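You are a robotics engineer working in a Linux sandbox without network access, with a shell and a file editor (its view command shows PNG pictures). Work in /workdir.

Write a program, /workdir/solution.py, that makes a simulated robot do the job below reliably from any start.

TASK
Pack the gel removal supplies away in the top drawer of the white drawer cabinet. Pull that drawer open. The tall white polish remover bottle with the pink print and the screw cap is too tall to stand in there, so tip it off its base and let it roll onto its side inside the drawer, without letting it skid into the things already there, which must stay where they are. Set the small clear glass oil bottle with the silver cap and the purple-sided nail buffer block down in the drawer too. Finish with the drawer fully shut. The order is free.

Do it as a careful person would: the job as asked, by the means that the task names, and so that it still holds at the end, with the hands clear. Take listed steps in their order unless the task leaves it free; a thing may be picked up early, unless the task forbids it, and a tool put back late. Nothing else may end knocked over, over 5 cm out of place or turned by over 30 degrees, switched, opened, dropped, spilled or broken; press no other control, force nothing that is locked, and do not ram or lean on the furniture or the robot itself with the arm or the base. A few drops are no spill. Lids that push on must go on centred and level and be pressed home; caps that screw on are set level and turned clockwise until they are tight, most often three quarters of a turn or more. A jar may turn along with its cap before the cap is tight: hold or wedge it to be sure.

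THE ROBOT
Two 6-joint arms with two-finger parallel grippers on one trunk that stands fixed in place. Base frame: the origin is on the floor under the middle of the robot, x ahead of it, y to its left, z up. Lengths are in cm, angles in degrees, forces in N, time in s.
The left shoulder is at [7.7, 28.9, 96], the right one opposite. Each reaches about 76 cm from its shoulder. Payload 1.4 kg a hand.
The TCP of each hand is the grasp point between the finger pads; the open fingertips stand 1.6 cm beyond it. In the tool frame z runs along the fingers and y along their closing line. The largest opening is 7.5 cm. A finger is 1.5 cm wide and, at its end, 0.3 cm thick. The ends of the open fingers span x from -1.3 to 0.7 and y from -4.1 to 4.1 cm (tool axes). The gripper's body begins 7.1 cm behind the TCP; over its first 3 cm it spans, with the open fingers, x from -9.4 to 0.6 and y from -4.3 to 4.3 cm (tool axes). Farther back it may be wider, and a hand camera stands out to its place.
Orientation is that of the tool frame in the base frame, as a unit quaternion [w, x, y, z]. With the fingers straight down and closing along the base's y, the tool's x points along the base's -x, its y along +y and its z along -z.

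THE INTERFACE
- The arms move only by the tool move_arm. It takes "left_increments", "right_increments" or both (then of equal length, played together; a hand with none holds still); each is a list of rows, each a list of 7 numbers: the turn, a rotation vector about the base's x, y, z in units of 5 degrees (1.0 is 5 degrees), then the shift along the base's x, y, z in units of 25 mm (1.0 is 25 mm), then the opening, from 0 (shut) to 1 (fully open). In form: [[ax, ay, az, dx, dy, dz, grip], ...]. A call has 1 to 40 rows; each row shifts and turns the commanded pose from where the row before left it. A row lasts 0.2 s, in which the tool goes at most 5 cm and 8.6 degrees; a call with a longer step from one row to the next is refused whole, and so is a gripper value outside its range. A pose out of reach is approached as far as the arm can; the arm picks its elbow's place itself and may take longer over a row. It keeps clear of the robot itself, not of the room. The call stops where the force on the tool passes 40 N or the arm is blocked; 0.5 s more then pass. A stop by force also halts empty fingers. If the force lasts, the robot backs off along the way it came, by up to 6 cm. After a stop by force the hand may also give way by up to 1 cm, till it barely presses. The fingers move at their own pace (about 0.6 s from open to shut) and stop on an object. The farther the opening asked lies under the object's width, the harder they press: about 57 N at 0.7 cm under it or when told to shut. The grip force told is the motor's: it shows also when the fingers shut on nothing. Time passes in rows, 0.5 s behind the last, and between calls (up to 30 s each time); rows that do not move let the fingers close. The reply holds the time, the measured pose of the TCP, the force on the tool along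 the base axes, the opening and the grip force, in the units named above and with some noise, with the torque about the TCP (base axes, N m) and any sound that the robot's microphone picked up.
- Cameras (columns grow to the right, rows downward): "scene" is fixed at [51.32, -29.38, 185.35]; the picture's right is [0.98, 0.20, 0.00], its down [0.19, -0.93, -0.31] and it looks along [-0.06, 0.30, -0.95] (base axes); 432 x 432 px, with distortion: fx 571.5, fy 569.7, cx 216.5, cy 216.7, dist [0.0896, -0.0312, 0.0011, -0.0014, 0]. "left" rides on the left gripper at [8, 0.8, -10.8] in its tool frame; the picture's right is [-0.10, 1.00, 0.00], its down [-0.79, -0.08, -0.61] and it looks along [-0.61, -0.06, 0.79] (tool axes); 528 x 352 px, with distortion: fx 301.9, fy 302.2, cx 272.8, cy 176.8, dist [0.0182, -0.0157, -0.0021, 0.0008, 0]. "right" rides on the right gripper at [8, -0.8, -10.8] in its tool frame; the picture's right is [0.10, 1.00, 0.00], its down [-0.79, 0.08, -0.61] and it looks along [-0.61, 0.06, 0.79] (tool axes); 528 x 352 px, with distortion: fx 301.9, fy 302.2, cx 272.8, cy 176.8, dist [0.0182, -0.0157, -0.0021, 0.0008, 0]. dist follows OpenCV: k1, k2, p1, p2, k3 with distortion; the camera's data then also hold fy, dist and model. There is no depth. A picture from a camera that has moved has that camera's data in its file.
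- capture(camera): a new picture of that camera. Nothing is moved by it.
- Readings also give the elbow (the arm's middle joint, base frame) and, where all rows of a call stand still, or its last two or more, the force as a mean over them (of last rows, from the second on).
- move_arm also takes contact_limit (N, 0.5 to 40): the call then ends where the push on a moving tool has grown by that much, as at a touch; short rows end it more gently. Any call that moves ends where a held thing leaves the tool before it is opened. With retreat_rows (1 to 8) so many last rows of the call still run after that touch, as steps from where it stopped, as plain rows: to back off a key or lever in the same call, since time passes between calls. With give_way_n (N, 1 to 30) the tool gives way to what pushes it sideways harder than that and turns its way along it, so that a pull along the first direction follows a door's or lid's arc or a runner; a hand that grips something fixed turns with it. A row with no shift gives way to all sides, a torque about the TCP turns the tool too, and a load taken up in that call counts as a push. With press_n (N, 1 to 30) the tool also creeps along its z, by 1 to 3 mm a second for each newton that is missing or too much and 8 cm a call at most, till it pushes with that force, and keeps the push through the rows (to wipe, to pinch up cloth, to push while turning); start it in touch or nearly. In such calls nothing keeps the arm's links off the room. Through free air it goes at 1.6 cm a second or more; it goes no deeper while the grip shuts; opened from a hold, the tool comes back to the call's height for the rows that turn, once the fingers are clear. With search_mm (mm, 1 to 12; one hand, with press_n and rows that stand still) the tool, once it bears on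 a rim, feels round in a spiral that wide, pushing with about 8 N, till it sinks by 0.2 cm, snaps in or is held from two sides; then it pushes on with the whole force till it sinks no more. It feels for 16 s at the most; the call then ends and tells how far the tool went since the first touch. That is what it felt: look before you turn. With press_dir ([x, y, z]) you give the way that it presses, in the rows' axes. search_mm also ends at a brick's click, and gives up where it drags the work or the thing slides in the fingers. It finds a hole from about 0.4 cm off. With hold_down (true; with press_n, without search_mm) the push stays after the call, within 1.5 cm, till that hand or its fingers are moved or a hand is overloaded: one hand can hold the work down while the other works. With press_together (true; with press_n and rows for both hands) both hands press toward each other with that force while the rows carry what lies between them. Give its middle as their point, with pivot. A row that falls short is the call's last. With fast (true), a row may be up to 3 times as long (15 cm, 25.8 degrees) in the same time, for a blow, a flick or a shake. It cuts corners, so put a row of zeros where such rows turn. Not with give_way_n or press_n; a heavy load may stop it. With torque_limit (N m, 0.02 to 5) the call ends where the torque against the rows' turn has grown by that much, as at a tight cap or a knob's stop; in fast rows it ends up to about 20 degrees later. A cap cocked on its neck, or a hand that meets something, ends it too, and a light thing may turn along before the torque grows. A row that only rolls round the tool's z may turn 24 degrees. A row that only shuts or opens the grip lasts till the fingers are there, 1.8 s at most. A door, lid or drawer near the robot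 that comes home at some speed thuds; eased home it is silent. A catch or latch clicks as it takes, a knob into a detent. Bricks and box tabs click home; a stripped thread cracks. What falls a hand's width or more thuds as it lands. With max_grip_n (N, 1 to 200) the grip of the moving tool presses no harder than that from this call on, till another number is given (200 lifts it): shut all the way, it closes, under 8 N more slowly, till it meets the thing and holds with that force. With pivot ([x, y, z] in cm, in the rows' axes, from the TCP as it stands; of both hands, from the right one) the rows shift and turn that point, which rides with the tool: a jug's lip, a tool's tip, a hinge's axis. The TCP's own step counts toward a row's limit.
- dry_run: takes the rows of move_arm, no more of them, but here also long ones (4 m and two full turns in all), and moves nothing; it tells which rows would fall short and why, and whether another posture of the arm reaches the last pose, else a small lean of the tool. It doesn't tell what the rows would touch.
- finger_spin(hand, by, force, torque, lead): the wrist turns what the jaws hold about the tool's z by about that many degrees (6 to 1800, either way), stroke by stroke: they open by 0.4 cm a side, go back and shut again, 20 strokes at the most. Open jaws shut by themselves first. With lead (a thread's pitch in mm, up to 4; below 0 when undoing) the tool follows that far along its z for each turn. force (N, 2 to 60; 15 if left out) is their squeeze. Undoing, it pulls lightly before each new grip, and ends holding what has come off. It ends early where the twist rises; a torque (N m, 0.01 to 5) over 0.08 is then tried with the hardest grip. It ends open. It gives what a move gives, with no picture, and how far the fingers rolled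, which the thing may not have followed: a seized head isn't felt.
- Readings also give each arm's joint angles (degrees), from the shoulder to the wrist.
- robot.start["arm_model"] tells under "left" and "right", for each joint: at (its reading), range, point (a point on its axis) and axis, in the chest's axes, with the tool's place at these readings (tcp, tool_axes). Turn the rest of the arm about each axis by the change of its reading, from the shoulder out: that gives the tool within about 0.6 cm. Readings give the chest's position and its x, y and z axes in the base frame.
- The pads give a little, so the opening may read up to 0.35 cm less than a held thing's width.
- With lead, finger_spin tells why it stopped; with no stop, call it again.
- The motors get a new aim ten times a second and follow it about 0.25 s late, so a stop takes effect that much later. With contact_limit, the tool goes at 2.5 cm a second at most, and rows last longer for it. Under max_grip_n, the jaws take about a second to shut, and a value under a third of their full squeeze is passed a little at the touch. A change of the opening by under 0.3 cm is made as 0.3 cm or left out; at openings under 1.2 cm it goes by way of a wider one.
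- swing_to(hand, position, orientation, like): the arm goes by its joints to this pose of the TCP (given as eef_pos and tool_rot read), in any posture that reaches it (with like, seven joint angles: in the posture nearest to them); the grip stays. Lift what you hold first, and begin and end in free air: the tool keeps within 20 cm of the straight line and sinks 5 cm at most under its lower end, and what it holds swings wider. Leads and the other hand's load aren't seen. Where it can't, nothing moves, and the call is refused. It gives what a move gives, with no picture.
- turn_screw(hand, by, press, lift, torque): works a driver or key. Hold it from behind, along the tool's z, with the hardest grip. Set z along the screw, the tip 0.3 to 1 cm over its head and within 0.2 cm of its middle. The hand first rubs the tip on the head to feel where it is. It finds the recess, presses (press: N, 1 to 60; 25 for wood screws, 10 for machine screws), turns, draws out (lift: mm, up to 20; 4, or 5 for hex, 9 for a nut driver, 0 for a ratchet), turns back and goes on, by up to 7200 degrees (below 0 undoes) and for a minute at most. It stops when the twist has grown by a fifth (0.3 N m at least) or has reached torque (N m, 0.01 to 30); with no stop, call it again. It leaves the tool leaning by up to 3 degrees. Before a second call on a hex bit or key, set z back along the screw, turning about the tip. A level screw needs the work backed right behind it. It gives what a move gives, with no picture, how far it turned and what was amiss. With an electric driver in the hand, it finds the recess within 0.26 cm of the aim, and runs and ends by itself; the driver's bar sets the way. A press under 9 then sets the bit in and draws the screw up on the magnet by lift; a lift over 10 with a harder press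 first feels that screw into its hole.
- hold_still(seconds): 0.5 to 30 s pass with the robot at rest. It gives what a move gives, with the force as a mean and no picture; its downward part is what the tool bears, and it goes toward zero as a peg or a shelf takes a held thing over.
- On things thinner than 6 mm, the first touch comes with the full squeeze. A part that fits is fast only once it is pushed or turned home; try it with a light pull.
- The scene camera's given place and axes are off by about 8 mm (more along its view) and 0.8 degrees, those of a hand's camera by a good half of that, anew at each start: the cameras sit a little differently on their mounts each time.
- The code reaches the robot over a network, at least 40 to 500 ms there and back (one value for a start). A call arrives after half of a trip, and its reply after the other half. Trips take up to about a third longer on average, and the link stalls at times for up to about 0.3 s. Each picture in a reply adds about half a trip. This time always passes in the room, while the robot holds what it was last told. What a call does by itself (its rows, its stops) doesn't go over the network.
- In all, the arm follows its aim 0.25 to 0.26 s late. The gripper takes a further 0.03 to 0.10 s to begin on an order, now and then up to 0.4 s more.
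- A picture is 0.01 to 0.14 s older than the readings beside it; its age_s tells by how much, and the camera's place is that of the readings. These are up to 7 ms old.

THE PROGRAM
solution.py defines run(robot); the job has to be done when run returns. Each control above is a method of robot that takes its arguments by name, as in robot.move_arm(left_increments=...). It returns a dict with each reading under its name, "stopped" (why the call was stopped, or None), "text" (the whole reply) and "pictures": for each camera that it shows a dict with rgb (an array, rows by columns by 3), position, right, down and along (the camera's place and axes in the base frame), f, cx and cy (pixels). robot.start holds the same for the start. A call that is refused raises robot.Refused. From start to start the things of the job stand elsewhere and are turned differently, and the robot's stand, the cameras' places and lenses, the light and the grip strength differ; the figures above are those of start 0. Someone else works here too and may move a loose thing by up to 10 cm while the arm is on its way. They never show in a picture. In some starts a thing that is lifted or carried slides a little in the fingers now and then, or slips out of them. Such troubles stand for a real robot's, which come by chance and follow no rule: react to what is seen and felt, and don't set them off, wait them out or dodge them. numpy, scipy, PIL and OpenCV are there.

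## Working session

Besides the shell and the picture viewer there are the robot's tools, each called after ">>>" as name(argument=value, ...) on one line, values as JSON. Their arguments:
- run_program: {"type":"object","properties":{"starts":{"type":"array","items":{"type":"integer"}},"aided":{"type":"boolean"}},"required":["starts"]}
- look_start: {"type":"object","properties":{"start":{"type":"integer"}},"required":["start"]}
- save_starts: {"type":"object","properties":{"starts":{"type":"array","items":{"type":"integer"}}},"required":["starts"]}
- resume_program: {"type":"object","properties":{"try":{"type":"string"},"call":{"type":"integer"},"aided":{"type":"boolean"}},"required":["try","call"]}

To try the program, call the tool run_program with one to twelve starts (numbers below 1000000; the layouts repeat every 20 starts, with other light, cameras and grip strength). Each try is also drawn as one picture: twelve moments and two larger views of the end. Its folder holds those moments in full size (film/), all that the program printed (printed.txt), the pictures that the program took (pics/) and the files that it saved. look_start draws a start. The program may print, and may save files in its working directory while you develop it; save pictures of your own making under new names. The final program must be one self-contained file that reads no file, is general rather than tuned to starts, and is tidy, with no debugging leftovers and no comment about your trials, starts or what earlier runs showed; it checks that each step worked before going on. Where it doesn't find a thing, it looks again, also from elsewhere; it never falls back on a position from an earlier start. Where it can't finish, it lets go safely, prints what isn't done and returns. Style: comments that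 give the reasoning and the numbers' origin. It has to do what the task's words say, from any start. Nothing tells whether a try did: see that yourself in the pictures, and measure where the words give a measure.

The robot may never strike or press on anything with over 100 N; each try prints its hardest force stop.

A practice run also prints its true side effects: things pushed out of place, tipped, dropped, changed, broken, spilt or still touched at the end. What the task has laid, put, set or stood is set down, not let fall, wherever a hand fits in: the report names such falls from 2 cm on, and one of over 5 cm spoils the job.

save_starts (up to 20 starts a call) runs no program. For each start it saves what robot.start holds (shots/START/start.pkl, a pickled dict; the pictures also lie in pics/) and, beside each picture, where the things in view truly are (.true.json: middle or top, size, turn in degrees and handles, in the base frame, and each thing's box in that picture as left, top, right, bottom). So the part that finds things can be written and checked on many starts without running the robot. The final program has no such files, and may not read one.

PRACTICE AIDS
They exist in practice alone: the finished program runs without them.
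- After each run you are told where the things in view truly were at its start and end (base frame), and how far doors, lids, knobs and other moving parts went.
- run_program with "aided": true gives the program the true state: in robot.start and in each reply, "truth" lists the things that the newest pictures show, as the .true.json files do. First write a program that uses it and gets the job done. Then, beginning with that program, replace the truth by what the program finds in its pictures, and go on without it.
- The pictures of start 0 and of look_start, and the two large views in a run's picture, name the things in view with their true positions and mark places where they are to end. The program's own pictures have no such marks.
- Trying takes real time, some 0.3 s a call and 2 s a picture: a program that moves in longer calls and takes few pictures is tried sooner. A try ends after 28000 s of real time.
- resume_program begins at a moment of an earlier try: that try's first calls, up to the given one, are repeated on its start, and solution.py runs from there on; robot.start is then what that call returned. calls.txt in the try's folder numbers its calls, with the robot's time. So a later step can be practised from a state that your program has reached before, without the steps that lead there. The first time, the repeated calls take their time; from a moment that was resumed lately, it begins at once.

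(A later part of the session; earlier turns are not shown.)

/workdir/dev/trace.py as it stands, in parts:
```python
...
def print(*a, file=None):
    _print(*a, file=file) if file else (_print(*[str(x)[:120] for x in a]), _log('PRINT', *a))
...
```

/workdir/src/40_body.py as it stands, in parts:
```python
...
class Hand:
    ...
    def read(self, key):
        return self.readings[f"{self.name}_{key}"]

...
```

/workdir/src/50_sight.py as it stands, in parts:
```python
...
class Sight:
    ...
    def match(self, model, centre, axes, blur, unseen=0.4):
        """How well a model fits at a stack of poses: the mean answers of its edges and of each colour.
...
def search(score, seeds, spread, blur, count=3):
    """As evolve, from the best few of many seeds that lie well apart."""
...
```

View /workdir/view/a.png

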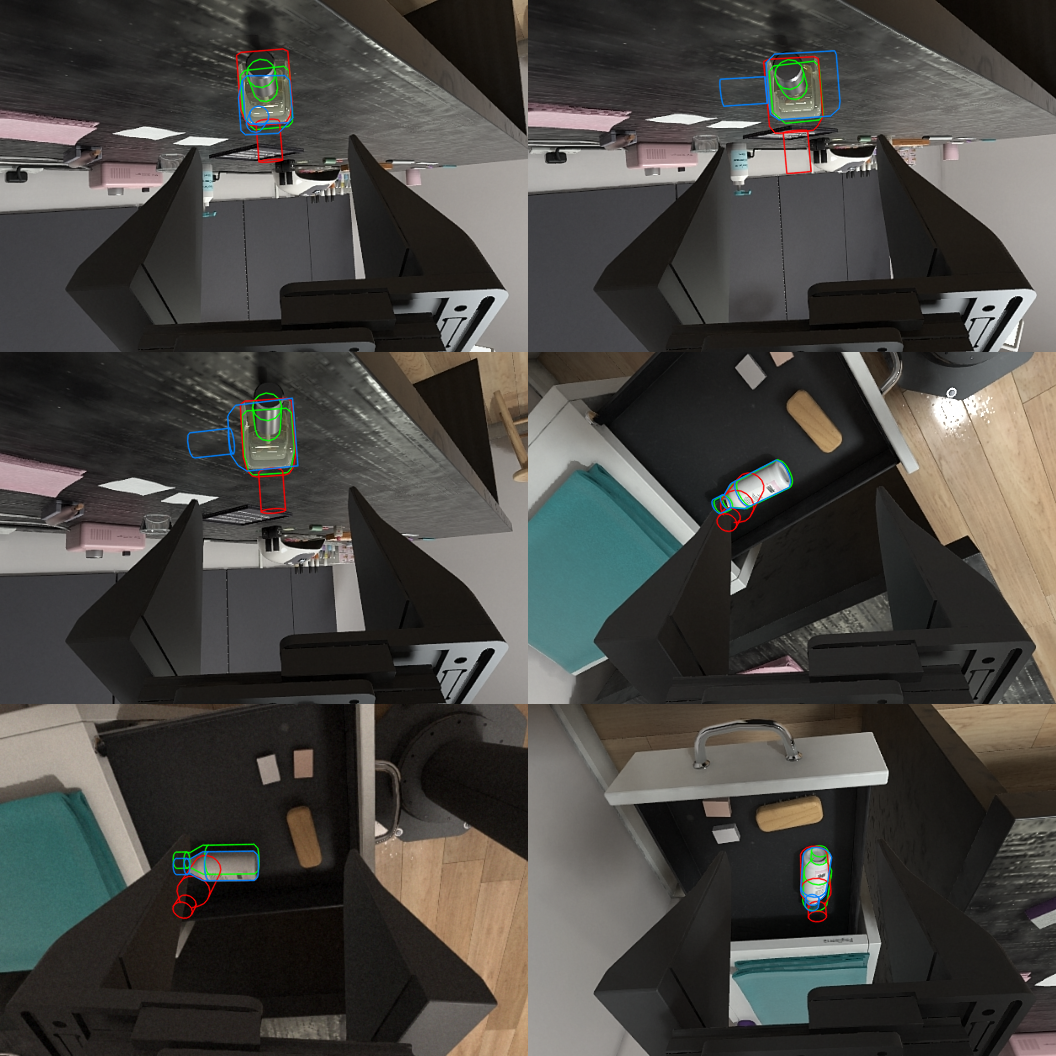

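```bash
cd /workdir && cat src/60_plans.py
```

```text
# --------------------------------------------------------------------------
# Choosing grips, places and paths.  Every plan has a cost; the cheapest is
# taken, and one that can't be carried out costs infinitely much.  Costs only
# rank plans: 1 is about the worth of 1 cm of clearance or 40 degrees of tilt.
# --------------------------------------------------------------------------

FINGERTIP = 1.6         # the fingertips stand this far beyond the TCP
STAND_OFF = 9.0         # a thing is looked at from this far back along the fingers
HANDLE_GAP = 3.6        # round the 1.2 cm bar; the far finger still fits between bar and drawer front
HANDLE_CLEAR = 3.5      # drawn back by this much, the fingertips are clear of the bar
RELAY = 2.0             # the cost of setting a thing down on the way
PICK_SPARE = 3.5        # the fingers come down this much wider than a thing
FORK_GAP = 1.7          # well under the 2.8 cm of the remover's cap


def risk(clearance, wanted=3.0, least=0.7):
    """The cost of having little room.  The hand is placed to about 0.5 cm."""
    return np.where(clearance > least, np.maximum(wanted - clearance, 0) ** 2, np.inf)


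def open_for(width, spare):
    return min(FULL_GAP, width + spare)


class Grips:
    """Candidate poses of the tool on a thing, with the width gripped and a cost for each."""

    def __init__(self, p, tilt, towards, width, cost, aside=0.0):
        self.R = turn(2, towards) @ turn(0, aside) @ leaning(tilt, 0.0)
        self.p, self.width = np.broadcast_to(p, (len(tilt), 3)), np.broadcast_to(width, len(tilt))
        # The trailing camera looks 22 degrees flatter than the fingers, and a flat view tells the range badly.
        self.cost = cost + np.maximum(tilt - 35, 0) / 8


def grips_on(thing):
    """The fingers close on two opposite faces, along a level line, or round the remover."""
    foot = thing.centre - UP * thing.height / 2
    if thing.name == REMOVER and not thing.lying:
        # On the straight wall, just under the shoulder; the cap then stays short of the palm.
        tilt, towards = grid(range(0, 61, 5), range(-180, 180, 15))
        return Grips(foot + 8.0 * UP, tilt, towards, 4.8, (tilt / 50) ** 2)
    box = thing.box()
    if thing.name == OIL and not thing.lying:
        # On two faces of the glass, which leaves the cap alone; so low that all of the pads bear on it.
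        tilt, quarter = grid(range(-20, 51, 5), range(4))
        return Grips(foot + 2.7 * UP, tilt, box.yaw + 90 * quarter, 3.5, (tilt / 40) ** 2)
    if thing.lying:
        # A lying bottle is taken across, best where an upright one is taken.  The round remover also
        # lets the hand lean aside, to reach farther, till at 20 degrees the lower fingertip meets the desk.
        heights, asides = ((8.0, 5.5), range(-20, 21, 10)) if thing.name == REMOVER else ([2.7], [0])
        tilt, half, height, aside = grid(range(-50, 61, 5), range(2), heights, asides)
        axis = thing.axes[:, 2]
        towards = bearing(axis) + 180 * half
        over = (turn(2, towards) @ turn(0, aside))[:, :, 2]
        p = thing.centre + (height[:, None] - thing.size[2] / 2) * axis + 0.5 * over
        cost = (tilt / 60) ** 2 + (aside / 12) ** 2 + (heights[0] - height) / 3
        return Grips(p, tilt, towards, thing.size[0], cost, aside)
    tilt, quarter = grid(range(-20, 46, 5), range(4))
    width = 2 * box.half[(quarter.astype(int) + 1) % 2]
    # The fingertips go down to the desk.  A leaning finger's lowest corner is its trailing one
    # (0.7 cm from the TCP) or its leading one (1.3 cm); the pads' middle is put over the buffer's.
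    t = np.radians(tilt)
    lowest = FINGERTIP * np.cos(t) + np.maximum(0.7 * np.sin(t), -1.3 * np.sin(t))
    behind = 1.0 * np.sin(t) + 0.3 * np.cos(t)
    p = foot + lowest[:, None] * UP - behind[:, None] * heading(box.yaw + 90 * quarter)
    return Grips(p, tilt, box.yaw + 90 * quarter, width, (tilt / 30) ** 2 + (width - 2.7) / 3)


def pick_costs(hand, thing, grips):
    """From the clearance at the grip, on the way in, and with the thing lifted."""
    gap = open_for(grips.width.max(), PICK_SPARE - hand.room.leeway)
    free = np.full(len(grips.R), np.inf)
    for offset in (0.0, -0.5 * STAND_OFF * grips.R[:, :, 2], -STAND_OFF * grips.R[:, :, 2], 5.0 * UP):
        live = free > 0
        there = hand.quality((grips.p + offset)[live], grips.R[live], gap, without=[thing.name], graze=True)
        free[live] = np.minimum(free[live], there)
    # The two arms may differ by 2 or 3 cm on where a thing is, so some reach is kept in hand.
    outwards = unit((thing.centre - hand.arm.foot) * (1, 1, 0))
    lacking = sum(hand.margin(grips.p + far * outwards, grips.R) <= 0 for far in (1, 2, 3))
    return risk(free) + grips.cost + 0.6 * lacking


class Places:
    """Candidate poses of a thing that is set down with its middle over some spots, and a cost for each.

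    A bottle may lean towards some bearings: on its base's edge, or at 90 degrees on its side.
    """

    def __init__(self, name, spots, cost, lean=0.0, towards=range(-180, 180, 15)):
        index, way, spin = grid(np.flatnonzero(np.isfinite(cost)), towards, range(0, 360, 90) if lean else [0])
        self.name, self.cost, self.lean = name, cost[index.astype(int)], lean
        self.centre = spots[index.astype(int)] + UP * (np.abs(turn(1, lean)[2]) @ SIZE[name]) / 2
        self.axes = turn(2, way) @ turn(1, lean) @ turn(2, spin)

    def thing(self, i):
        return Thing(self.name, self.centre[i], self.axes[i])


def footroom(room, name, feet):
    """Free space round a thing that stands at these spots."""
    radius = SIZE[name][0] / 2 if name == REMOVER else np.hypot(*SIZE[name][:2]) / 2
    return np.min([b.distance(feet + 1.0 * UP) for b in room.obstacles(without=[name])], 0) - radius


def room_to_fall(room, feet):
    """Free space round the remover as it falls from these spots towards the cabinet.

    It turns about the far edge of its base, and its cap has to pass under the cabinet's upper rail.
    """
    radius, _, height = np.array(SIZE[REMOVER]) / [2, 2, 1]
    ahead = FRONT_U - room.to_room(feet)[..., 0] - radius
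    rail = np.hypot(np.maximum(ahead, 0), GAP_TOP_Z - DRAWER_Z) - np.hypot(height, radius + 1.4)
    lane = feet[..., None, :] + np.arange(-1, 16, 2.0)[:, None] * room.axes[:, 0] + 1.0 * UP
    others = room.contents + [t.box() for name, t in room.things.items() if name != REMOVER]
    return np.min([b.distance(lane).min(-1) - radius for b in others] + [rail + 0.5], 0)


def drawer_places(room, name, lean=0.0):
    """Spots on the free floor of the open drawer."""
    u, v = grid(np.arange(INSIDE_U - room.pull + 3, FRONT_U - 3, 1.5), np.arange(-10.5, 10.6, 1.5))
    feet = room.to_base(np.c_[u, v, np.full(len(u), DRAWER_Z)])
    free = footroom(room, name, feet)
    if name != REMOVER:
        return Places(name, feet, risk(free, 3.5, 1.2) / 2)
    # The bottle is to lie along the drawer, for so it can't roll when the drawer moves,
    # and to one side, which leaves room for the other things.
    cost = risk(np.minimum(free, room_to_fall(room, feet)), 3.5, 1.2) + np.abs(np.abs(v) - 7.0) / 4
    if lean:
        ahead = np.sin(np.radians(lean)) * SIZE[name][2] / 2
        return Places(name, feet + ahead * room.axes[:, 0], cost, lean, [room.yaw])
    return Places(name, feet, cost)


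def desk_places(room, name, lean=0.0):
    """Spots on the bare part of the desk, best near its corner by the cabinet, which both arms reach."""
    u, v = grid((4.5, 6.5, 9, 12, 16, 20, 24), (5, 6.5, 9, 12, 16, 20, 25, 30, 35))
    feet = room.to_base(np.c_[DESK_U + u, DESK_V + v, np.full(len(u), DESK_Z)])
    # A tall thing keeps farther from the edges than a flat one, which can't topple off.
    free = np.minimum(footroom(room, name, feet), np.minimum(u, v) - (1.0 if name == BUFFER else 2.7))
    if lean:
        free -= (SIZE[name][2] - SIZE[name][0]) / 2
    return Places(name, feet, risk(free, 4.0, 2.0) + (u + v) / 60, lean, range(-180, 180, 30))


def put_poses(hand, places, centre, axes, width):
    """Tool poses that put a thing, held as given in the tool's frame, at the places; and their costs."""
    R = places.axes @ axes.T
    p = places.centre - R @ centre
    # A bottle that leans or lies is let go between fingers that stand to its left and right.
    free = np.where((np.abs(R[:, 2, 1]) < 0.3) | (places.lean == 0), np.inf, 0.0)
    for rise in (0.0, 4.0, 9.0):
        live = free > 0
        there = hand.quality(p[live] + rise * UP, R[live], open_for(width, 2.0), without=[places.name], graze=True)
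        free[live] = np.minimum(free[live], there)
    return p, R, risk(free) + places.cost


def in_tool(thing, p, R):
    """A thing's middle and axes in the tool's frame.  The round remover's y is taken along the closing line."""
    axes = R.T @ thing.axes
    if thing.name == REMOVER:
        axes = axes @ turn(2, bearing(axes[1]) - 90)
    return R.T @ (thing.centre - p), axes


class Carry:
    """A plan to take a thing with one hand and one of its grips to one of some places.

    end is the thing as it is to rest in the drawer, after this carry or the next.
    """

    def __init__(self, cost=np.inf, hand=None, grips=None, i=None, places=None, end=None):
        self.cost, self.hand, self.places, self.end = cost, hand, places, end
        if hand:
            self.p, self.R, self.width = grips.p[i], grips.R[i], grips.width[i]


def carries(hand, thing, places, known):
    """For each place, the cheapest way of this hand to bring the thing there: costs, and which of the grips.

    What a place costs depends only on how the thing sits in the fingers; known keeps that between calls.
    """
    grips = grips_on(thing)
    picks = pick_costs(hand, thing, grips)
    costs, chosen = np.full(len(places.cost), np.inf), np.zeros(len(places.cost), int)
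    for i in np.flatnonzero(np.isfinite(picks)):
        centre, axes = in_tool(thing, grips.p[i], grips.R[i])
        kind = (hand.name, *np.round(axes[:, 2], 2), *np.round(centre, 1), grips.width[i])
        if kind not in known:
            known[kind] = put_poses(hand, places, centre, axes, grips.width[i])[2]
        better = picks[i] + known[kind] < costs
        costs[better], chosen[better] = picks[i] + known[kind][better], i
    return costs, chosen, grips


def plan_direct(hands, thing, places, known):
    """The cheapest single carry of a thing to one of the places."""
    best = Carry()
    for hand in hands:
        costs, chosen, grips = carries(hand, thing, places, known)
        if costs.size and costs.min() < best.cost:
            j = costs.argmin()
            best = Carry(costs[j], hand, grips, chosen[j], places, places.thing(j))
    return best


def plan_carry(hands, thing, goals, twice=False):
    """The next carry that brings a thing to one of the goals: directly, or by way of the desk, once or twice.

    On the desk it can be handed to the other arm, taken with another grip, turned round or stood up.
    """
    known = {}
    best = plan_direct(hands, thing, goals, known)
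    for hand, lean in itertools.product(hands, (0, 90) if thing.lying else (0,)):
        if best.cost < RELAY + 0.5:
            break
        stops = desk_places(hand.room, thing.name, lean)
        costs, chosen, grips = carries(hand, thing, stops, {})
        ways = bearing(stops.axes[:, :, 2 if lean else 0]).round() % (360 if lean else SYMMETRY[thing.name])
        looks = np.c_[stops.centre, ways]
        for _ in range(150):
            # The search for a way with two stops is slow, so it tries each bearing once and takes the first.
            if not costs.size or costs.min() + RELAY >= best.cost or twice and best.hand:
                break
            j = costs.argmin()
            alike = np.abs(looks - looks[j]).max(1) < 0.1
            there = stops.thing(j)
            onwards = plan_carry(hands, there, goals) if twice else plan_direct(hands, there, goals, known)
            if costs[j] + RELAY + onwards.cost < best.cost:
                stop = copy.copy(stops)
                stop.cost = np.where(alike, 0.0, stops.cost + 5.0)
                best = Carry(costs[j] + RELAY + onwards.cost, hand, grips, chosen[j], stop, onwards.end)
            costs[ways == ways[j] if twice else alike] = np.inf
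    return best


def preceded(p, R, offset):
    """Paths with one more pose before them, from which they are begun."""
    return np.concatenate([(p[:, 0] + offset)[:, None], p], 1), np.concatenate([R[:, :1], R], 1)


def plan_pull(hand):
    """How this hand can draw the drawer out: cost, and tool poses from short of the handle to open.

    One finger goes behind the bar and one before it.  The tool leans forward to
    reach the shut drawer and rises about the bar as it comes near the robot.
    """
    room = hand.room
    pull, first, last, roll, aside = grid(range(26, 38), range(25, 60, 5), (5, 12, 20, 30), (-90, 90), (-20, 0, 20))
    out = room.pull + np.linspace(0, 1, 9) * (pull[:, None] - room.pull)
    tilt = first[:, None] + out / pull[:, None] * (last - first)[:, None]
    R = leaning(tilt, room.yaw, roll[:, None]) @ turn(1, aside[:, None])
    p = room.to_base([0, 0, HANDLE_Z]) - out[..., None] * room.axes[:, 0]
    p, R = preceded(p, R, -8.0 * R[:, 0, :, 2])
    free = hand.quality(p, R, HANDLE_GAP, without=["drawer"], graze=True).min(1)
    # The aim runs ahead of the dragging drawer, and the hand has to come off the bar.
    for beyond in (2.0 * room.axes[:, 0], HANDLE_CLEAR * R[:, -1, :, 2]):
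        free = np.minimum(free, hand.quality(p[:, -1] - beyond, R[:, -1], HANDLE_GAP, without=["drawer"]))
    # The farther out, the more free floor; 37 cm stays well short of the runners' end.
    cost = risk(free, 1.8, 0.4) + (37 - pull) / 3
    cost += np.abs(aside) / 15 + np.abs(first - 35) / 20 + np.abs(last - 20) / 30
    i = cost.argmin()
    return cost[i], p[i], R[i]


def plan_tip(hand):
    """How this hand can push the standing remover over: cost, and tool poses from over it to past its balance.

    The fingers, a little open, are a fork for the cap: it can't slide off to the side, so the bottle
    falls straight along the drawer.  It is past its balance when the cap has gone about 5 cm.
    The cap's near side rises as the bottle tips.  The fork rises faster, for its friction would
    otherwise hold that side down, and the base would slide on the smooth floor.
    """
    room = hand.room
    cap = room.things[REMOVER].centre + (SIZE[REMOVER][2] / 2 - 1.0) * UP
    tilt, = grid(range(10, 61, 5))
    R = leaning(tilt, room.yaw)
    # The fingers' slanted edges touch, 1 cm up from their ends.
    touch = cap - 1.1 * room.axes[:, 0] - R @ [-1.9, 0.0, 0.6]
    p = touch[:, None] + np.array([(-2.5, 0, -1.3), (-1.0, 0, -1.3), (2.5, 0, 0.4), (7.0, 0, 0.4)]) @ room.axes.T
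    p, R = preceded(p, np.repeat(R[:, None], 4, 1), 6.0 * UP - 2.0 * room.axes[:, 0])
    R[:, 0] = leaning(np.minimum(tilt, 22), room.yaw)       # steep enough for the camera to see the bottle's base
    cost = risk(hand.quality(p, R, FORK_GAP, without=[REMOVER]).min(1)) + np.abs(tilt - 40) / 30
    i = cost.argmin()
    return cost[i], p[i], R[i]


def plan_push(hand):
    """How this hand can push the drawer in: cost, and tool poses from over its handle to its catch.

    The shut fingers press on the front, over the handle, where nothing can hook them on leaving.
    """
    room = hand.room
    first, last, roll, aside = grid((15, 25, 35, 45), range(30, 71, 10), range(-90, 91, 30), (-6, 0, 6))
    u = FRONT_U - np.linspace(room.pull + 2.5, CATCH, 9)
    R = leaning(last[:, None] + (u - FRONT_U) / 38 * (last - first)[:, None], room.yaw, roll[:, None])
    tips = room.to_base(np.stack(np.broadcast_arrays(u, aside[:, None], HANDLE_Z + 3.0), -1))
    p, R = preceded(tips - R @ [-0.3, 0.0, FINGERTIP], R, 4.0 * UP)
    # The front is meant to be touched, so the arm is checked as if it stayed 2 cm short of it.
    free = hand.quality(p[:, 2:] - 2.0 * room.axes[:, 0], R[:, 2:], 0.0, without=["drawer"]).min(1)
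    free = np.minimum(free, hand.quality(p[:, :2], R[:, :2], 0.0).min(1))
    # To press the drawer home, the soft arm has to aim some cm beyond it.
    beyond = p[:, -1, None] + (CATCH + np.arange(4.0))[:, None] * room.axes[:, 0]
    lacking = (hand.margin(beyond, R[:, -1, None]) <= 0).sum(1)
    cost = risk(free, 2.0, 0.4) + lacking ** 2 / 2 + np.abs(aside) / 20 + np.abs(last - 40) / 30
    i = cost.argmin()
    return cost[i], p[i], R[i]


def plan_view(hand, points, along, distance):
    """A pose from which the hand's camera sees points, as nearly along a direction as it can: cost and pose."""
    target = np.mean(points, 0)
    tilt, towards, roll, reach, high = grid(range(-10, 61, 10), range(-180, 180, 15), (-60, -30, 0, 30, 60),
                                            distance * np.array([0.7, 0.85, 1.0, 1.2]), (6, 15))
    R = leaning(tilt, towards, roll)
    # The fingers fill the picture's lower part, so the target is put some degrees over the camera's axis.
    sight = apply(R @ turn(1, high), hand.camera.axes[:, 2])
    eye = target - reach[:, None] * sight
    p = eye - R @ hand.camera.eye
    cost = np.degrees(np.arccos(np.clip(sight @ unit(along), -1, 1))) / 10 + np.abs(reach / distance - 1) * 3
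    seen = hand.camera.shows(hand.camera.project((points - p[:, None]) @ R))
    cost += np.abs(roll) / 90 + 8 * (1 - seen.mean(1)) + np.where(hand.margin(p, R) > 7, 0, np.inf)
    few = np.argsort(cost)[:600]
    line = eye[few, None] + np.linspace(0, 0.8, 9)[:, None] * (target - eye[few])[:, None]
    hidden = np.min([b.distance(line).min(1) for b in hand.room.supports() + hand.room.fixtures()], 0) < 2.0
    cost = cost[few] + risk(hand.quality(p[few], R[few], FULL_GAP), 4.0, 2.3) + np.where(hidden, np.inf, 0)
    i = few[cost.argmin()]
    return cost.min(), p[i], R[i]
```

```bash
cd /workdir && cat > dev/st1.py <<'E'
import glob,re,numpy as np
for f in sorted(glob.glob('runs/0[2-9]*/log.txt')):
    L=open(f).read().split('\n'); step=None; n=0
    for i,l in enumerate(L):
        m=re.match(r'\d+ == (oil|polish remover) bottle',l)
        if m: step=m.group(1)[:3]; n=0; continue
        if ' == ' in l: step=None
        if ' fingers ' in l: step=None
        m=re.match(r'\d+ look (\d+) (\w+) at \[.*\] z \[(.*)\]',l)
        if m and step:
            z=np.array(m.group(3).split(),float); t=np.degrees(np.arccos(min(1,-z[2]))); n+=1
            for k in L[i+1:i+5]:
                if ' look ' in k: break
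                if re.match(r'\d+ +'+step,k) and k.endswith('tilt 90'):
                    print(f.split('/')[1],m.group(1),'n',n,'tool %.0f'%t,re.sub(r' \[.*?\] h',' h',k.split(None,1)[1],1))
E
python dev/st1.py | sort -k7,7 -k6,6n | cut -c1-140
```

```text
048_start143 54 n 1 tool 0 oil 0.35 ok h 3.5 yaw -134 sight 1.00 err [-0.99 -0.76 -0.25] tilt 90
048_start143 55 n 2 tool 0 oil 0.33 ok h 3.5 yaw -134 sight 1.00 err [-0.91 -0.82 -0.32] tilt 90
048_start143 65 n 1 tool 0 oil 0.35 ok h 3.5 yaw -137 sight 1.00 err [-1.05 -0.75 -0.26] tilt 90
048_start143 66 n 2 tool 0 oil 0.33 ok h 3.5 yaw -137 sight 1.00 err [-0.98 -0.87 -0.23] tilt 90
025_start28 13 n 1 tool 11 oil 0.25 no h 7.2 yaw 2 sight 1.00 err [ 8.96 35.43 77.37] tilt 90
046_start120 25 n 1 tool 11 oil 0.44 ok h 3.5 yaw -131 sight 1.00 err [-0.99 -0.91  0.23] tilt 90
046_start120 26 n 2 tool 11 oil 0.42 ok h 3.5 yaw -130 sight 1.00 err [-0.84 -0.86  0.19] tilt 90
024_start22 28 n 1 tool 20 oil 0.51 ok h 3.5 yaw -138 sight 1.00 err [-0.73 -1.16 -0.02] tilt 90
024_start22 29 n 2 tool 20 oil 0.52 ok h 3.5 yaw -137 sight 1.00 err [-0.75 -0.95  0.28] tilt 90
047_start131 25 n 1 tool 20 oil 0.42 ok h 3.5 yaw -149 sight 1.00 err [-0.66 -0.34  0.19] tilt 90
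047_start131 26 n 2 tool 20 oil 0.46 ok h 3.5 yaw -149 sight 1.00 err [-0.72 -0.51 -0.08] tilt 90
048_start143 67 n 1 tool 24 oil 0.43 ok h 3.5 yaw -92 sight 1.00 err [ 0.49 -1.1  -0.15] tilt 90
048_start143 68 n 2 tool 24 oil 0.43 ok h 3.5 yaw -91 sight 1.00 err [ 0.45 -1.04 -0.29] tilt 90
048_start143 46 n 1 tool 45 oil 0.32 ok h 7.2 yaw 48 sight 1.00 err [0.3  0.33 1.82] tilt 90
048_start143 36 n 1 tool 49 oil 0.30 no h 7.2 yaw 44 sight 1.00 err [0.26 0.17 1.21] tilt 90
048_start143 44 n 1 tool 55 oil 0.36 ok h 7.2 yaw 37 sight 1.00 err [-0.14 -0.49  2.18] tilt 90
048_start143 50 n 1 tool 55 oil 0.35 ok h 7.2 yaw 29 sight 1.00 err [2.11 2.22 0.84] tilt 90
024_start22 26 n 1 tool 59 oil 0.35 no h 7.2 yaw 31 sight 1.00 err [1.47 1.91 1.75] tilt 90
048_start143 63 n 1 tool 59 oil 0.40 ok h 7.2 yaw 21 sight 1.00 err [2.46 1.96 0.97] tilt 90
036_start95 6 n 1 tool 0 pol 0.59 ok h 4.8 yaw -3 sight 0.80 err [ 0.48  1.78 -0.5 ] tilt 90
036_start95 7 n 2 tool 0 pol 0.54 ok h 4.8 yaw -4 sight 0.79 err [ 0.75  1.48 -0.39] tilt 90
043_start155 10 n 1 tool 0 pol 0.47 ok h 4.8 yaw 24 sight 0.75 err [-0.37  1.86  0.35] tilt 90
043_start155 11 n 2 tool 0 pol 0.46 ok h 4.8 yaw 23 sight 0.75 err [-0.45  1.75  0.57] tilt 90
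047_start175 6 n 1 tool 0 pol 0.49 ok h 4.8 yaw -5 sight 0.80 err [-0.15  1.86  0.57] tilt 90
047_start175 7 n 2 tool 0 pol 0.48 ok h 4.8 yaw -5 sight 0.80 err [0.01 1.71 0.51] tilt 90
048_start15 6 n 1 tool 0 pol 0.48 ok h 4.8 yaw -5 sight 0.85 err [0.31 1.8  0.03] tilt 90
048_start15 7 n 2 tool 0 pol 0.46 ok h 4.8 yaw -5 sight 0.80 err [0.22 1.62 0.37] tilt 90
024_start35 7 n 1 tool 8 pol 0.56 ok h 4.8 yaw -4 sight 0.72 err [ 0.65  1.74 -0.36] tilt 90
030_start55 8 n 1 tool 8 pol 0.51 ok h 4.8 yaw -5 sight 0.70 err [ 0.66  1.77 -0.77] tilt 90
034_start55 8 n 2 tool 8 pol 0.49 ok h 4.8 yaw -5 sight 0.79 err [0.62 1.52 0.09] tilt 90
021_start35 7 n 1 tool 11 pol 0.57 ok h 4.8 yaw -4 sight 0.72 err [ 0.55  1.84 -0.3 ] tilt 90
021_start35 8 n 2 tool 11 pol 0.55 ok h 4.8 yaw -5 sight 0.80 err [ 0.78  1.52 -0.16] tilt 90
024_start35 8 n 2 tool 11 pol 0.54 ok h 4.8 yaw -5 sight 0.80 err [ 0.88  1.5  -0.23] tilt 90
030_start55 9 n 2 tool 11 pol 0.48 ok h 4.8 yaw -6 sight 0.78 err [0.78 1.51 0.01] tilt 90
034_start55 7 n 1 tool 11 pol 0.49 ok h 4.8 yaw -5 sight 0.68 err [ 0.44  1.77 -0.45] tilt 90
035_start75 7 n 1 tool 11 pol 0.53 ok h 4.8 yaw -4 sight 0.76 err [ 0.79  1.71 -0.58] tilt 90
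035_start75 8 n 2 tool 11 pol 0.50 ok h 4.8 yaw -5 sight 0.80 err [ 0.45  1.52 -0.06] tilt 90
039_start135 7 n 1 tool 11 pol 0.57 ok h 4.8 yaw -3 sight 0.74 err [ 0.63  1.78 -0.59] tilt 90
039_start135 8 n 2 tool 11 pol 0.54 ok h 4.8 yaw -4 sight 0.79 err [ 0.92  1.47 -0.37] tilt 90
043_start155 7 n 1 tool 11 pol 0.46 ok h 4.8 yaw 23 sight 0.71 err [-0.55  2.07  0.59] tilt 90
043_start155 8 n 2 tool 11 pol 0.45 ok h 4.8 yaw 22 sight 0.75 err [-0.61  1.89  0.71] tilt 90
048_start155 10 n 1 tool 11 pol 0.47 ok h 4.8 yaw 23 sight 0.75 err [-0.47  1.76  0.69] tilt 90
048_start155 11 n 2 tool 11 pol 0.45 ok h 4.8 yaw 22 sight 0.78 err [0.14 2.   0.03] tilt 90
048_start155 7 n 1 tool 11 pol 0.46 ok h 4.8 yaw 22 sight 0.71 err [-0.5   2.06  0.5 ] tilt 90
048_start155 8 n 2 tool 11 pol 0.46 ok h 4.8 yaw 22 sight 0.76 err [-0.64  1.97  0.73] tilt 90
039_start115 8 n 2 tool 14 pol 0.49 ok h 4.8 yaw -4 sight 0.78 err [0.45 1.57 0.28] tilt 90
039_start115 7 n 1 tool 16 pol 0.53 ok h 4.8 yaw -4 sight 0.74 err [ 0.76  1.63 -0.44] tilt 90
048_start195 7 n 1 tool 16 pol 0.44 ok h 4.8 yaw -5 sight 0.72 err [ 0.49  2.03 -0.4 ] tilt 90
048_start195 8 n 2 tool 16 pol 0.45 ok h 4.8 yaw -5 sight 0.80 err [ 0.85  1.61 -0.24] tilt 90
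047_start133 18 n 1 tool 24 pol 0.54 ok h 4.8 yaw -160 sight 1.00 err [-0.19 -0.31  0.29] tilt 90
047_start133 19 n 2 tool 24 pol 0.54 ok h 4.8 yaw -160 sight 1.00 err [-0.13 -0.08  0.28] tilt 90
021_start35 10 n 2 tool 30 pol 0.57 ok h 4.8 yaw -60 sight 0.79 err [-0.21 -0.26 -1.04] tilt 90
021_start35 9 n 1 tool 30 pol 0.59 ok h 4.8 yaw -59 sight 0.82 err [-0.11 -0.42 -1.26] tilt 90
024_start35 10 n 2 tool 30 pol 0.59 ok h 4.8 yaw -58 sight 0.82 err [-0.09 -0.33 -1.42] tilt 90
024_start35 9 n 1 tool 30 pol 0.60 ok h 4.8 yaw -57 sight 0.81 err [-0.09 -0.45 -1.2 ] tilt 90
030_start55 10 n 1 tool 30 pol 0.55 ok h 4.8 yaw 148 sight 0.74 err [-2.    0.95  0.31] tilt 90
030_start55 11 n 2 tool 30 pol 0.48 ok h 4.8 yaw 146 sight 0.80 err [-2.03  0.81 -0.53] tilt 90
034_start55 10 n 2 tool 30 pol 0.49 ok h 4.8 yaw 147 sight 0.73 err [-1.93  0.68  0.16] tilt 90
034_start55 9 n 1 tool 30 pol 0.50 ok h 4.8 yaw 150 sight 0.78 err [-1.95  1.28 -1.36] tilt 90
035_start75 10 n 2 tool 30 pol 0.51 ok h 4.8 yaw 147 sight 0.90 err [-2.02  0.67 -0.36] tilt 90
035_start75 9 n 1 tool 30 pol 0.56 ok h 4.8 yaw 147 sight 0.79 err [-1.96  0.75  0.24] tilt 90
036_start95 8 n 1 tool 30 pol 0.58 ok h 4.8 yaw -56 sight 0.82 err [-0.17 -0.49 -1.22] tilt 90
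036_start95 9 n 2 tool 30 pol 0.52 ok h 4.8 yaw -57 sight 0.79 err [-0.15 -0.35 -1.42] tilt 90
039_start115 10 n 2 tool 30 pol 0.56 ok h 4.8 yaw -58 sight 0.78 err [-0.22 -0.3  -0.84] tilt 90
039_start115 9 n 1 tool 30 pol 0.57 ok h 4.8 yaw -57 sight 0.81 err [-0.25 -0.4  -1.06] tilt 90
039_start135 10 n 2 tool 30 pol 0.52 ok h 4.8 yaw 146 sight 0.82 err [-2.04  0.64 -0.29] tilt 90
039_start135 9 n 1 tool 30 pol 0.58 ok h 4.8 yaw 147 sight 0.72 err [-2.06  0.64  0.44] tilt 90
043_start155 12 n 1 tool 30 pol 0.45 ok h 4.8 yaw -55 sight 0.81 err [-0.35 -0.5  -1.06] tilt 90
043_start155 13 n 2 tool 30 pol 0.44 ok h 4.8 yaw -56 sight 0.77 err [-0.27 -0.21 -0.71] tilt 90
047_start142 12 n 2 tool 30 pol 0.53 ok h 4.8 yaw -177 sight 1.00 err [-0.09 -0.04  0.17] tilt 90
047_start175 8 n 1 tool 30 pol 0.47 ok h 4.8 yaw 149 sight 0.82 err [-2.08  0.96  0.4 ] tilt 90
047_start175 9 n 2 tool 30 pol 0.44 ok h 4.8 yaw 150 sight 0.82 err [-2.    0.76  0.11] tilt 90
048_start15 9 n 2 tool 30 pol 0.43 ok h 4.8 yaw -54 sight 0.82 err [-0.4  -0.2  -0.52] tilt 90
048_start155 12 n 1 tool 30 pol 0.45 ok h 4.8 yaw -54 sight 0.77 err [-0.36 -0.48 -0.62] tilt 90
048_start195 10 n 2 tool 30 pol 0.46 ok h 4.8 yaw -57 sight 0.82 err [-0.17 -0.02 -0.85] tilt 90
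048_start195 9 n 1 tool 30 pol 0.48 ok h 4.8 yaw -59 sight 0.78 err [ 0.17  0.07 -0.21] tilt 90
047_start142 11 n 1 tool 31 pol 0.54 ok h 4.8 yaw -177 sight 0.99 err [-0.2  -0.23  0.27] tilt 90
048_start15 8 n 1 tool 31 pol 0.45 ok h 4.8 yaw -54 sight 0.86 err [-0.24 -0.48 -0.67] tilt 90
048_start155 13 n 2 tool 31 pol 0.42 ok h 4.8 yaw -55 sight 0.77 err [-0.37 -0.12 -0.73] tilt 90
047_start133 17 n 1 tool 45 pol 0.49 ok h 4.8 yaw -160 sight 1.00 err [-0.21  0.23  0.32] tilt 90/workdir/dev/st1.py:15: DeprecationWarning: 'count' is passed as positional argument
  print(f.split('/')[1],m.group(1),'n',n,'tool %.0f'%t,re.sub(r' \[.*?\] h',' h',k.split(None,1)[1],1))
```

```bash
cd /workdir && cat src/40_body.py
```

```text
# --------------------------------------------------------------------------
# Moving.
# --------------------------------------------------------------------------

FULL_GAP = 7.5
ROW_SHIFT, ROW_TURN = 2.5, 5.0      # the units of move_arm's rows
MAX_ROWS = 40
# Friction leaves each joint this far behind its command; measured by swinging the joints to and fro.
DEAD_BAND = np.array([0.2, 0.65, 0.35, 0.3, 0.3, 0.3])
# Joints at which an arm is raised out of the other's way and clear of the furniture.
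PARK = {"left": np.array([25.0, -5.0, 110.0, 50.0, 0.0, 0.0]),
        "right": np.array([-25.0, -5.0, 110.0, 50.0, 0.0, 0.0])}


class Trouble(Exception):
    """A step didn't come out as it should."""


def paced(p, R, speed):
    """A path's poses at the ends of rows of 0.2 s; a turn of 2 degrees counts like a shift of 1 cm."""
    turns = to_rotvec(R[1:] @ np.swapaxes(R[:-1], 1, 2))
    length = np.maximum(np.linalg.norm(np.diff(p, axis=0), axis=1), np.linalg.norm(turns, axis=1) / 2) + 1e-6
    gone = np.r_[0, np.cumsum(length)]
    count = int(np.ceil(gone[-1] / (0.2 * speed))) + 2
    pace = np.minimum(np.minimum(np.arange(1, count + 1), np.arange(count, 0, -1)), 3.0)
    marks = np.r_[0, np.cumsum(pace)] / pace.sum() * gone[-1]
    leg = np.clip(np.searchsorted(gone, marks) - 1, 0, len(length) - 1)
    part = ((marks - gone[leg]) / length[leg])[:, None]
    return p[leg] + part * (p[leg + 1] - p[leg]), from_rotvec(part * turns[leg]) @ R[leg]


class Hand:
    """One arm: where it is, what it would hit, and moves along planned paths.

    The joints are soft, so the tool rests a little off its command (aim).  Each
    joint is led by its dead band, and what is left over in free air (slack) is
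    learnt and aimed off.  The softness also makes touching safe: the tool presses
    with about 4 N for each cm that its aim lies beyond what it touches.
    """

    def __init__(self, robot, name, readings):
        self.robot = robot
        self.name = name
        self.readings = readings        # the latest reply, shared between the hands
        self.arm = Arm(robot.start, name)
        self.aim = self.read_pose()
        self.slack = np.zeros(6)        # aim less reading in free air: shift and rotation vector
        self.skew = np.zeros(3)         # true less read orientation, about the wrist's axes
        self.opening = FULL_GAP
        self.load = None                # what is held: name, its centre and axes in the tool's frame
        self.width = 0.0                # the fingers' gap on it
        self.unloaded = self.slack      # the slack to go back to on letting go
        self.shunned = []               # joint positions at which something went wrong
        self.heard = ""
        self.other = None
        self.room = UnknownRoom()
        self.rng = np.random.default_rng(0)
        # The camera in the tool's frame, with the open fingers in its picture.
        p, R = self.aim
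        self.camera = View(robot.start["pictures"][name]).moved(R.T, p, -p)
        mount, score = find_mount(self.camera, self.read("finger_gap"))
        self.mount = mount * (score > 0.15)     # a poorer fit is worse than the camera's given place
        self.camera.eye += self.mount
        for body in finger_bodies(FULL_GAP):
            self.camera.hide(body, 12)

    # ---- state

    def read(self, key):
        return self.readings[f"{self.name}_{key}"]

    def read_pose(self):
        w, x, y, z = self.read("tool_rot")
        return np.array(self.read("eef_pos"), float), Rotation.from_quat([x, y, z, w]).as_matrix()

    def joints(self):
        return self.arm.inverse(*self.pose())[0]

    def wrist_axes(self, p, R):
        """The tool's axes without the last joint's roll; the wrist's play turns about these."""
        return R @ turn(2, -self.arm.inverse(p, R)[0][..., 5])

    def skewed(self, p, R, sign):
        """The true pose that goes with a read one (sign 1), or the read pose for a true one (sign -1)."""
        wrist = self.wrist_axes(p, R)
        return p, wrist @ from_rotvec(sign * self.skew) @ np.swapaxes(wrist, -1, -2) @ R

    def pose(self):
        """Where the tool truly is, as far as known."""
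        return self.skewed(*self.read_pose(), 1)

    def held(self):
        """The thing in the fingers, where it is now."""
        name, centre, axes = self.load
        p, R = self.pose()
        return Thing(name, p + R @ centre, R @ axes)

    def look(self):
        """A picture from the hand's camera, placed as truly as is known, with the own fingers marked."""
        p, R = self.read_pose()
        view = View(self.robot.capture(camera=self.name)["pictures"][self.name])
        view.eye += R @ self.mount
        for body in finger_bodies(self.read("finger_gap")):
            view.hide(p + body @ R.T, 3)
        return view.moved(self.pose()[1] @ R.T, p)

    # ---- planning

    def clearance(self, q, gap, without=(), graze=False, now=False):
        """Least distance of the arm from everything else, for a stack of joint positions.

        With graze the fingers may come down close to the desk or the drawer's floor.  Plans
        count on an empty hand and the other arm parked; with now, both are taken as they are.
        """
        centres, radii, tips = self.arm.balls(q, gap)
        if now and self.load:
            p, R, _ = self.arm.forward(q)
            local, more = Thing(*self.load).balls()
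            centres = np.concatenate([centres, p[..., None, :] + local @ np.swapaxes(R, -1, -2)], -2)
            radii = np.r_[radii, more]
        leeway = np.where(np.arange(len(radii)) < tips, 3.0, 0.5) if graze else 0.0
        near = np.min([b.distance(centres) for b in self.room.supports()], 0) + leeway
        for box in self.room.obstacles(without):
            near = np.minimum(near, box.distance(centres))
        theirs, their_radii, _ = self.other.arm.balls(self.other.joints() if now else PARK[self.other.name], FULL_GAP)
        for c, r in zip(theirs[their_radii > 1.5][::2], their_radii[their_radii > 1.5][::2]):
            near = np.minimum(near, np.linalg.norm(centres - c, axis=-1) - r - 4.0)
        return (near - radii).min(-1)

    def margin(self, p, R):
        """How many degrees the joints have to spare when the tool is truly at these poses."""
        return np.minimum(self.arm.inverse(p, R)[1], self.arm.inverse(*self.skewed(p, R, -1))[1])

    def quality(self, p, R, gap, **kind):
        """How well poses can be taken, in cm of clearance; 3 degrees short of a joint's limit count as 1 cm."""
        if not len(p):
            return np.zeros(0)
        q, value = self.arm.inverse(p, R)[0], self.margin(p, R) / 3.0
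        for bad in self.shunned:
            value[np.abs(q - bad).max(-1) < 8.0] = 0.0
        reached = value > 0
        if reached.any():
            value[reached] = np.minimum(value[reached], self.clearance(q[reached], gap, **kind))
        return value

    def shun(self, p, R):
        """Keep later plans away from this pose."""
        self.shunned.append(self.arm.inverse(p, R)[0])

    def route_costs(self, q, least):
        """Length of paths through the joints' space, counted many times over where room is short."""
        free = self.clearance(q, self.opening, now=True)
        steps = np.abs(np.diff(q, axis=1)) @ [1, 1, 0.8, 0.4, 0.3, 0.2]
        cost = steps * (1 + np.maximum(4.0 - free[:, 1:], 0) ** 2)
        if self.load:
            # What is carried should have little way to fall: it goes low, and over desk or drawer where it can.
            p, R, _ = self.arm.forward(q)
            middle = p + R @ self.load[1]
            cost += np.linalg.norm(np.diff(middle, axis=1), axis=-1) * (2 + self.room.drop(middle[:, 1:]) / 5)
        return np.where(free.min(1) > least, cost.sum(1), np.inf)

    def route(self, goal):
        """A path through the joints' space, by two points on the way, that keeps well clear of everything."""
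        start, rng = self.joints(), self.rng
        least = min(1.5, self.clearance(np.array([start, goal]), self.opening, now=True).min() - 0.3)

        def paths(vias, count):
            stops = np.broadcast_arrays(start, vias[..., 0, :], vias[..., 1, :], goal)
            return np.concatenate([np.linspace(a, b, count, axis=-2) for a, b in zip(stops, stops[1:])], -2)

        def best_near(vias, count, spread, lift=0.0):
            scatter = rng.normal(size=(count, 2, 6)) * [0.7, 1, 1, 1, 0.5, 0.5]
            scatter[..., 1] -= rng.uniform(0, lift, (count, 1))     # a shoulder that leans back lifts the hand
            scatter[0] = 0
            vias = np.clip(vias + spread * scatter, JOINT_LOW + 3, JOINT_HIGH - 3)
            costs = self.route_costs(paths(vias, 9), least)
            return vias[costs.argmin()], costs.min()

        for count, spread in (150, 12.0), (600, 35.0):
            straight = start + np.sort(rng.uniform(0, 1, (count, 2, 1)), 1) * (goal - start)
            best, cost = best_near(straight, count, spread, 2.0)
            if np.isfinite(cost):
                break
        else:
            raise Trouble(f"the {self.name} arm finds no free way")
        for spread in (10.0, 6.0, 4.0, 2.0) if self.load else ():
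            best, cost = best_near(best, 100, spread * rng.uniform(0, 1, (100, 2, 1)))
        return paths(best, 20)

    # ---- moving

    def send(self, rows, **options):
        """Play rows of (turn, shift); returns why they were stopped, or None."""
        grip = float(np.clip(self.opening / FULL_GAP, 0, 1))
        # A row may go 5 cm and 8.6 degrees at most.
        parts = (np.linalg.norm(rows.reshape(-1, 2, 3), axis=2) // (8.5, 4.9)).max(1).astype(int) + 1
        rows = np.repeat(rows / parts[:, None], parts, 0)
        for first in range(0, len(rows), MAX_ROWS):
            part = rows[first:first + MAX_ROWS]
            scaled = [[*map(float, r[:3] / ROW_TURN), *map(float, r[3:] / ROW_SHIFT), grip] for r in part]
            try:
                reply = self.robot.move_arm(**{f"{self.name}_increments": scaled}, **options)
            except self.robot.Refused as refusal:
                return str(refusal)
            self.readings.update(reply)
            self.heard += str(reply.get("heard", ""))
            short = "out of reach" in reply["text"]
            if reply["stopped"] or short:
                # Either way the robot drops the rest of the command and holds where it is.
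                self.aim = self.read_pose()
                return reply["stopped"] or "out of reach"
            p, R = self.aim
            for r in part:
                p, R = p + r[3:], from_rotvec(r[:3]) @ R
            self.aim = p, R
        return None

    def follow(self, p, R, speed, strain=0.0):
        """Take the tool through true poses at a speed in cm/s, easing in and out.

        strain is a shift of the aim that is there from the first row on, to keep up a push.
        """
        p, R = self.skewed(np.reshape(p, (-1, 3)), np.reshape(R, (-1, 3, 3)), -1)
        p, R = (np.concatenate([[now], ahead]) for now, ahead in zip(self.read_pose(), (p, R)))
        q = self.arm.inverse(*paced(p, R, speed))[0]
        lead = np.zeros_like(q)
        for i, step in enumerate(np.diff(q, axis=0)):
            lead[i + 1] = np.clip(lead[i] + 4.0 * step, -DEAD_BAND, DEAD_BAND)
        p, R, _ = self.arm.forward(q + lead)
        p, R = p + self.slack[:3] + strain, from_rotvec(self.slack[3:]) @ R

        # The old aim may lie some way off; it is blended into the path in steps of about 0.7 cm.
        shift, twist = self.aim[0] - p[0], to_rotvec(self.aim[1] @ R[0].T)
        count = int(max(np.linalg.norm(shift), np.linalg.norm(twist) / 2) / 0.7) + 1
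        index = np.maximum(np.arange(1 - count, len(p)), 0)
        left = np.clip(1 - np.arange(len(index)) / count, 0, 1)[:, None]
        p, R = p[index] + left * shift, from_rotvec(left * twist) @ R[index]
        return self.send(np.c_[to_rotvec(R[1:] @ np.swapaxes(R[:-1], 1, 2)), np.diff(p, axis=0)])

    def glide(self, p, R, speed):
        """Follow poses through free air, and learn the slack from where the tool comes to rest."""
        stopped = self.follow(p, R, speed)
        p, R = np.reshape(p, (-1, 3))[-1], np.reshape(R, (-1, 3, 3))[-1]
        if stopped:
            self.shun(p, R)
            raise Trouble(f"the {self.name} arm was stopped: {stopped}")
        there, axes = self.pose()
        miss = np.r_[p - there, to_rotvec(R @ axes.T)]
        limit = np.repeat([2.0, 4.0], 3)
        self.slack = np.clip(self.slack + 0.7 * miss, -limit, limit)
        return np.linalg.norm(miss[:3])

    def move(self, p, R=None, speed=8.0, within=np.inf):
        """Straight through free air, and again till the tool is within so many cm."""
        R = self.pose()[1] if R is None else R
        for attempt in range(3):
            if self.glide(p, R, speed) < within:
                break

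    def travel(self, p, R):
        """To a pose by a free way.  Only one arm works at a time."""
        self.other.park()
        self.travel_joints(self.arm.inverse(p, R)[0])

    def travel_joints(self, goal):
        p, R, _ = self.arm.forward(self.route(goal))
        self.glide(p[1:], R[1:], 13.0 if self.load else 18.0)

    def park(self):
        if np.abs(PARK[self.name] - self.joints()).max() > 10:
            self.travel_joints(PARK[self.name])

    def fingers(self, opening, force=None):
        """Open or shut the fingers, and wait for them."""
        self.opening = opening
        self.send(np.zeros((3, 6)), **({"max_grip_n": force} if force else {}))
        return self.read("finger_gap")

    def relax(self):
        """Take the strain off: aim at where the tool is, so that it doesn't jump when it comes free."""
        self.follow(*self.pose(), 8.0)

    def touch_down(self, p, R):
        """Lower the tool to a pose and on, till it stays behind its aim: it then bears on something with 2 to 4 N."""
        for depth in np.arange(0.3, 4.5, 0.5):
            stopped = self.follow(p - depth * UP, R, 2.5)
            if self.pose()[0][2] - (p[2] - depth) > 0.45:
                return
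            if stopped:
                break
        self.shun(p, R)
        raise Trouble(f"the {self.name} hand feels no ground under it")

    def creep(self, way, done):
        """Work against a catch in short steps till done() says so.  Returns whether it came to that.

        A catch gives way slowly, so the steps shrink to nothing short of the robot's limit of 40 N.
        """
        waits = 0
        for _ in range(60):
            step = np.interp(np.linalg.norm(self.read("contact_force")), (10, 18, 28, 39), (0.8, 0.5, 0.2, 0.0))
            waits += step < 0.05
            if waits > 5 or self.send(np.r_[0, 0, 0, step * way][None]):
                break
            if done():
                return True
        return False

    def withdraw(self, distance=9.0):
        """Straight up or back along the fingers, whichever is freer."""
        p, R = self.pose()
        ways = unit([UP, UP - R[:, 2], -R[:, 2]])
        stops = p + np.array([0.3, 0.6, 1.0])[:, None, None] * distance * ways
        free = self.clearance(self.arm.inverse(stops, R)[0], self.opening, graze=True, now=True)
        free = np.minimum(np.minimum(free, self.margin(stops, R) / 3), 2.0)
        self.follow(stops[-1, free.sum(0).argmax()], R, 7.0)
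```

```bash
cd /workdir && grep -h "PRINT" runs/04[3-9]*/log.txt runs/03[5-9]*/log.txt | sed 's/^[0-9]* PRINT //' | cut -c1-80 | sort | uniq -c | sort -rn; python - <<'E'
import glob,re,collections
c=collections.Counter()
for f in sorted(glob.glob('runs/04[3-9]*/log.txt')):
    L=open(f).read().split('\n')
    for i,l in enumerate(L):
        if 'fingers' in l and '(1.7,)' in l:
            n=0; sc=[]
            for k in L[i+1:]:
                if ' == ' in k: break
                n+=' look ' in k
                if re.match(r'\d+ +pol',k): sc.append(k.split()[2]+'/'+re.search(r'sight (\S+)',k).group(1))
            c[n]+=1
            if n>1: print(f,sc)
print(c)
E
```

```text
     92 All three things are in the drawer, and it is shut.
      9 nail buffer: it isn't where it was
      9 nail buffer: it has been moved
      8 polish remover bottle: neither arm can bring it to the drawer
      6 opening: the drawer doesn't show as open
      6 oil bottle: it slipped out of the fingers
      5 polish remover bottle: the fingers didn't close on it
      5 polish remover bottle: it slipped out of the fingers
      5 oil bottle: it doesn't show as it was
      4 nail buffer: it doesn't show as it was
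      4 nail buffer: it doesn't lie as thought
      3 polish remover bottle: it doesn't lie as thought
      3 oil bottle: it has been moved
      3 oil bottle: it doesn't lie as thought
      3 nail buffer: it slipped out of the fingers
      3 Not done: the oil bottle isn't packed as it should be.
      2 nail buffer: the left arm was stopped: out of reach
      2 The oil bottle isn't to be found.
      2 Not done: the polish remover bottle isn't packed as it should be.
      1 shutting: the left arm was stopped: out of reach
      1 polish remover bottle: the planned grip can't be taken where it lies
      1 polish remover bottle: the left arm was stopped: stopped in row 22 (left hand): 
      1 polish remover bottle: the left arm was stopped: stopped in row 17 (left hand): 
      1 polish remover bottle: the left arm was stopped: stopped in row 16 (left hand): 
      1 polish remover bottle: it has been moved
      1 polish remover bottle: it doesn't show in the drawer
      1 oil bottle: the right arm was stopped: stopped in row 9 (right hand): the held t
      1 oil bottle: the right arm was stopped: stopped in row 12 (right hand): the held 
      1 oil bottle: the right arm was stopped: stopped in row 11 (right hand): the held 
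      1 oil bottle: the left arm was stopped: stopped in row 10 (left hand): the held th
      1 oil bottle: the left arm was stopped: stopped in row 1 (left hand): the held thi
      1 oil bottle: it isn't where it was
      1 nail buffer: the left arm was stopped: stopped in row 2 (left hand): the held th
      1 The polish remover bottle isn't to be found.
      1 Not done: the polish remover bottle isn't packed as it should be; the oil bottle
      1 Not done: the nail buffer isn't packed as it should be.
runs/043_start118/log.txt ['0.34/0.89', '0.41/0.99']
runs/047_start136/log.txt ['0.33/0.83', '0.30/0.86', '0.44/0.88']
runs/048_start133/log.txt ['0.30/0.74', '0.27/0.83', '0.28/0.80', '0.37/1.00']
runs/048_start143/log.txt ['0.32/0.72', '0.25/0.70', '0.32/1.00']
Counter({1: 45, 4: 2, 2: 1, 3: 1})
```

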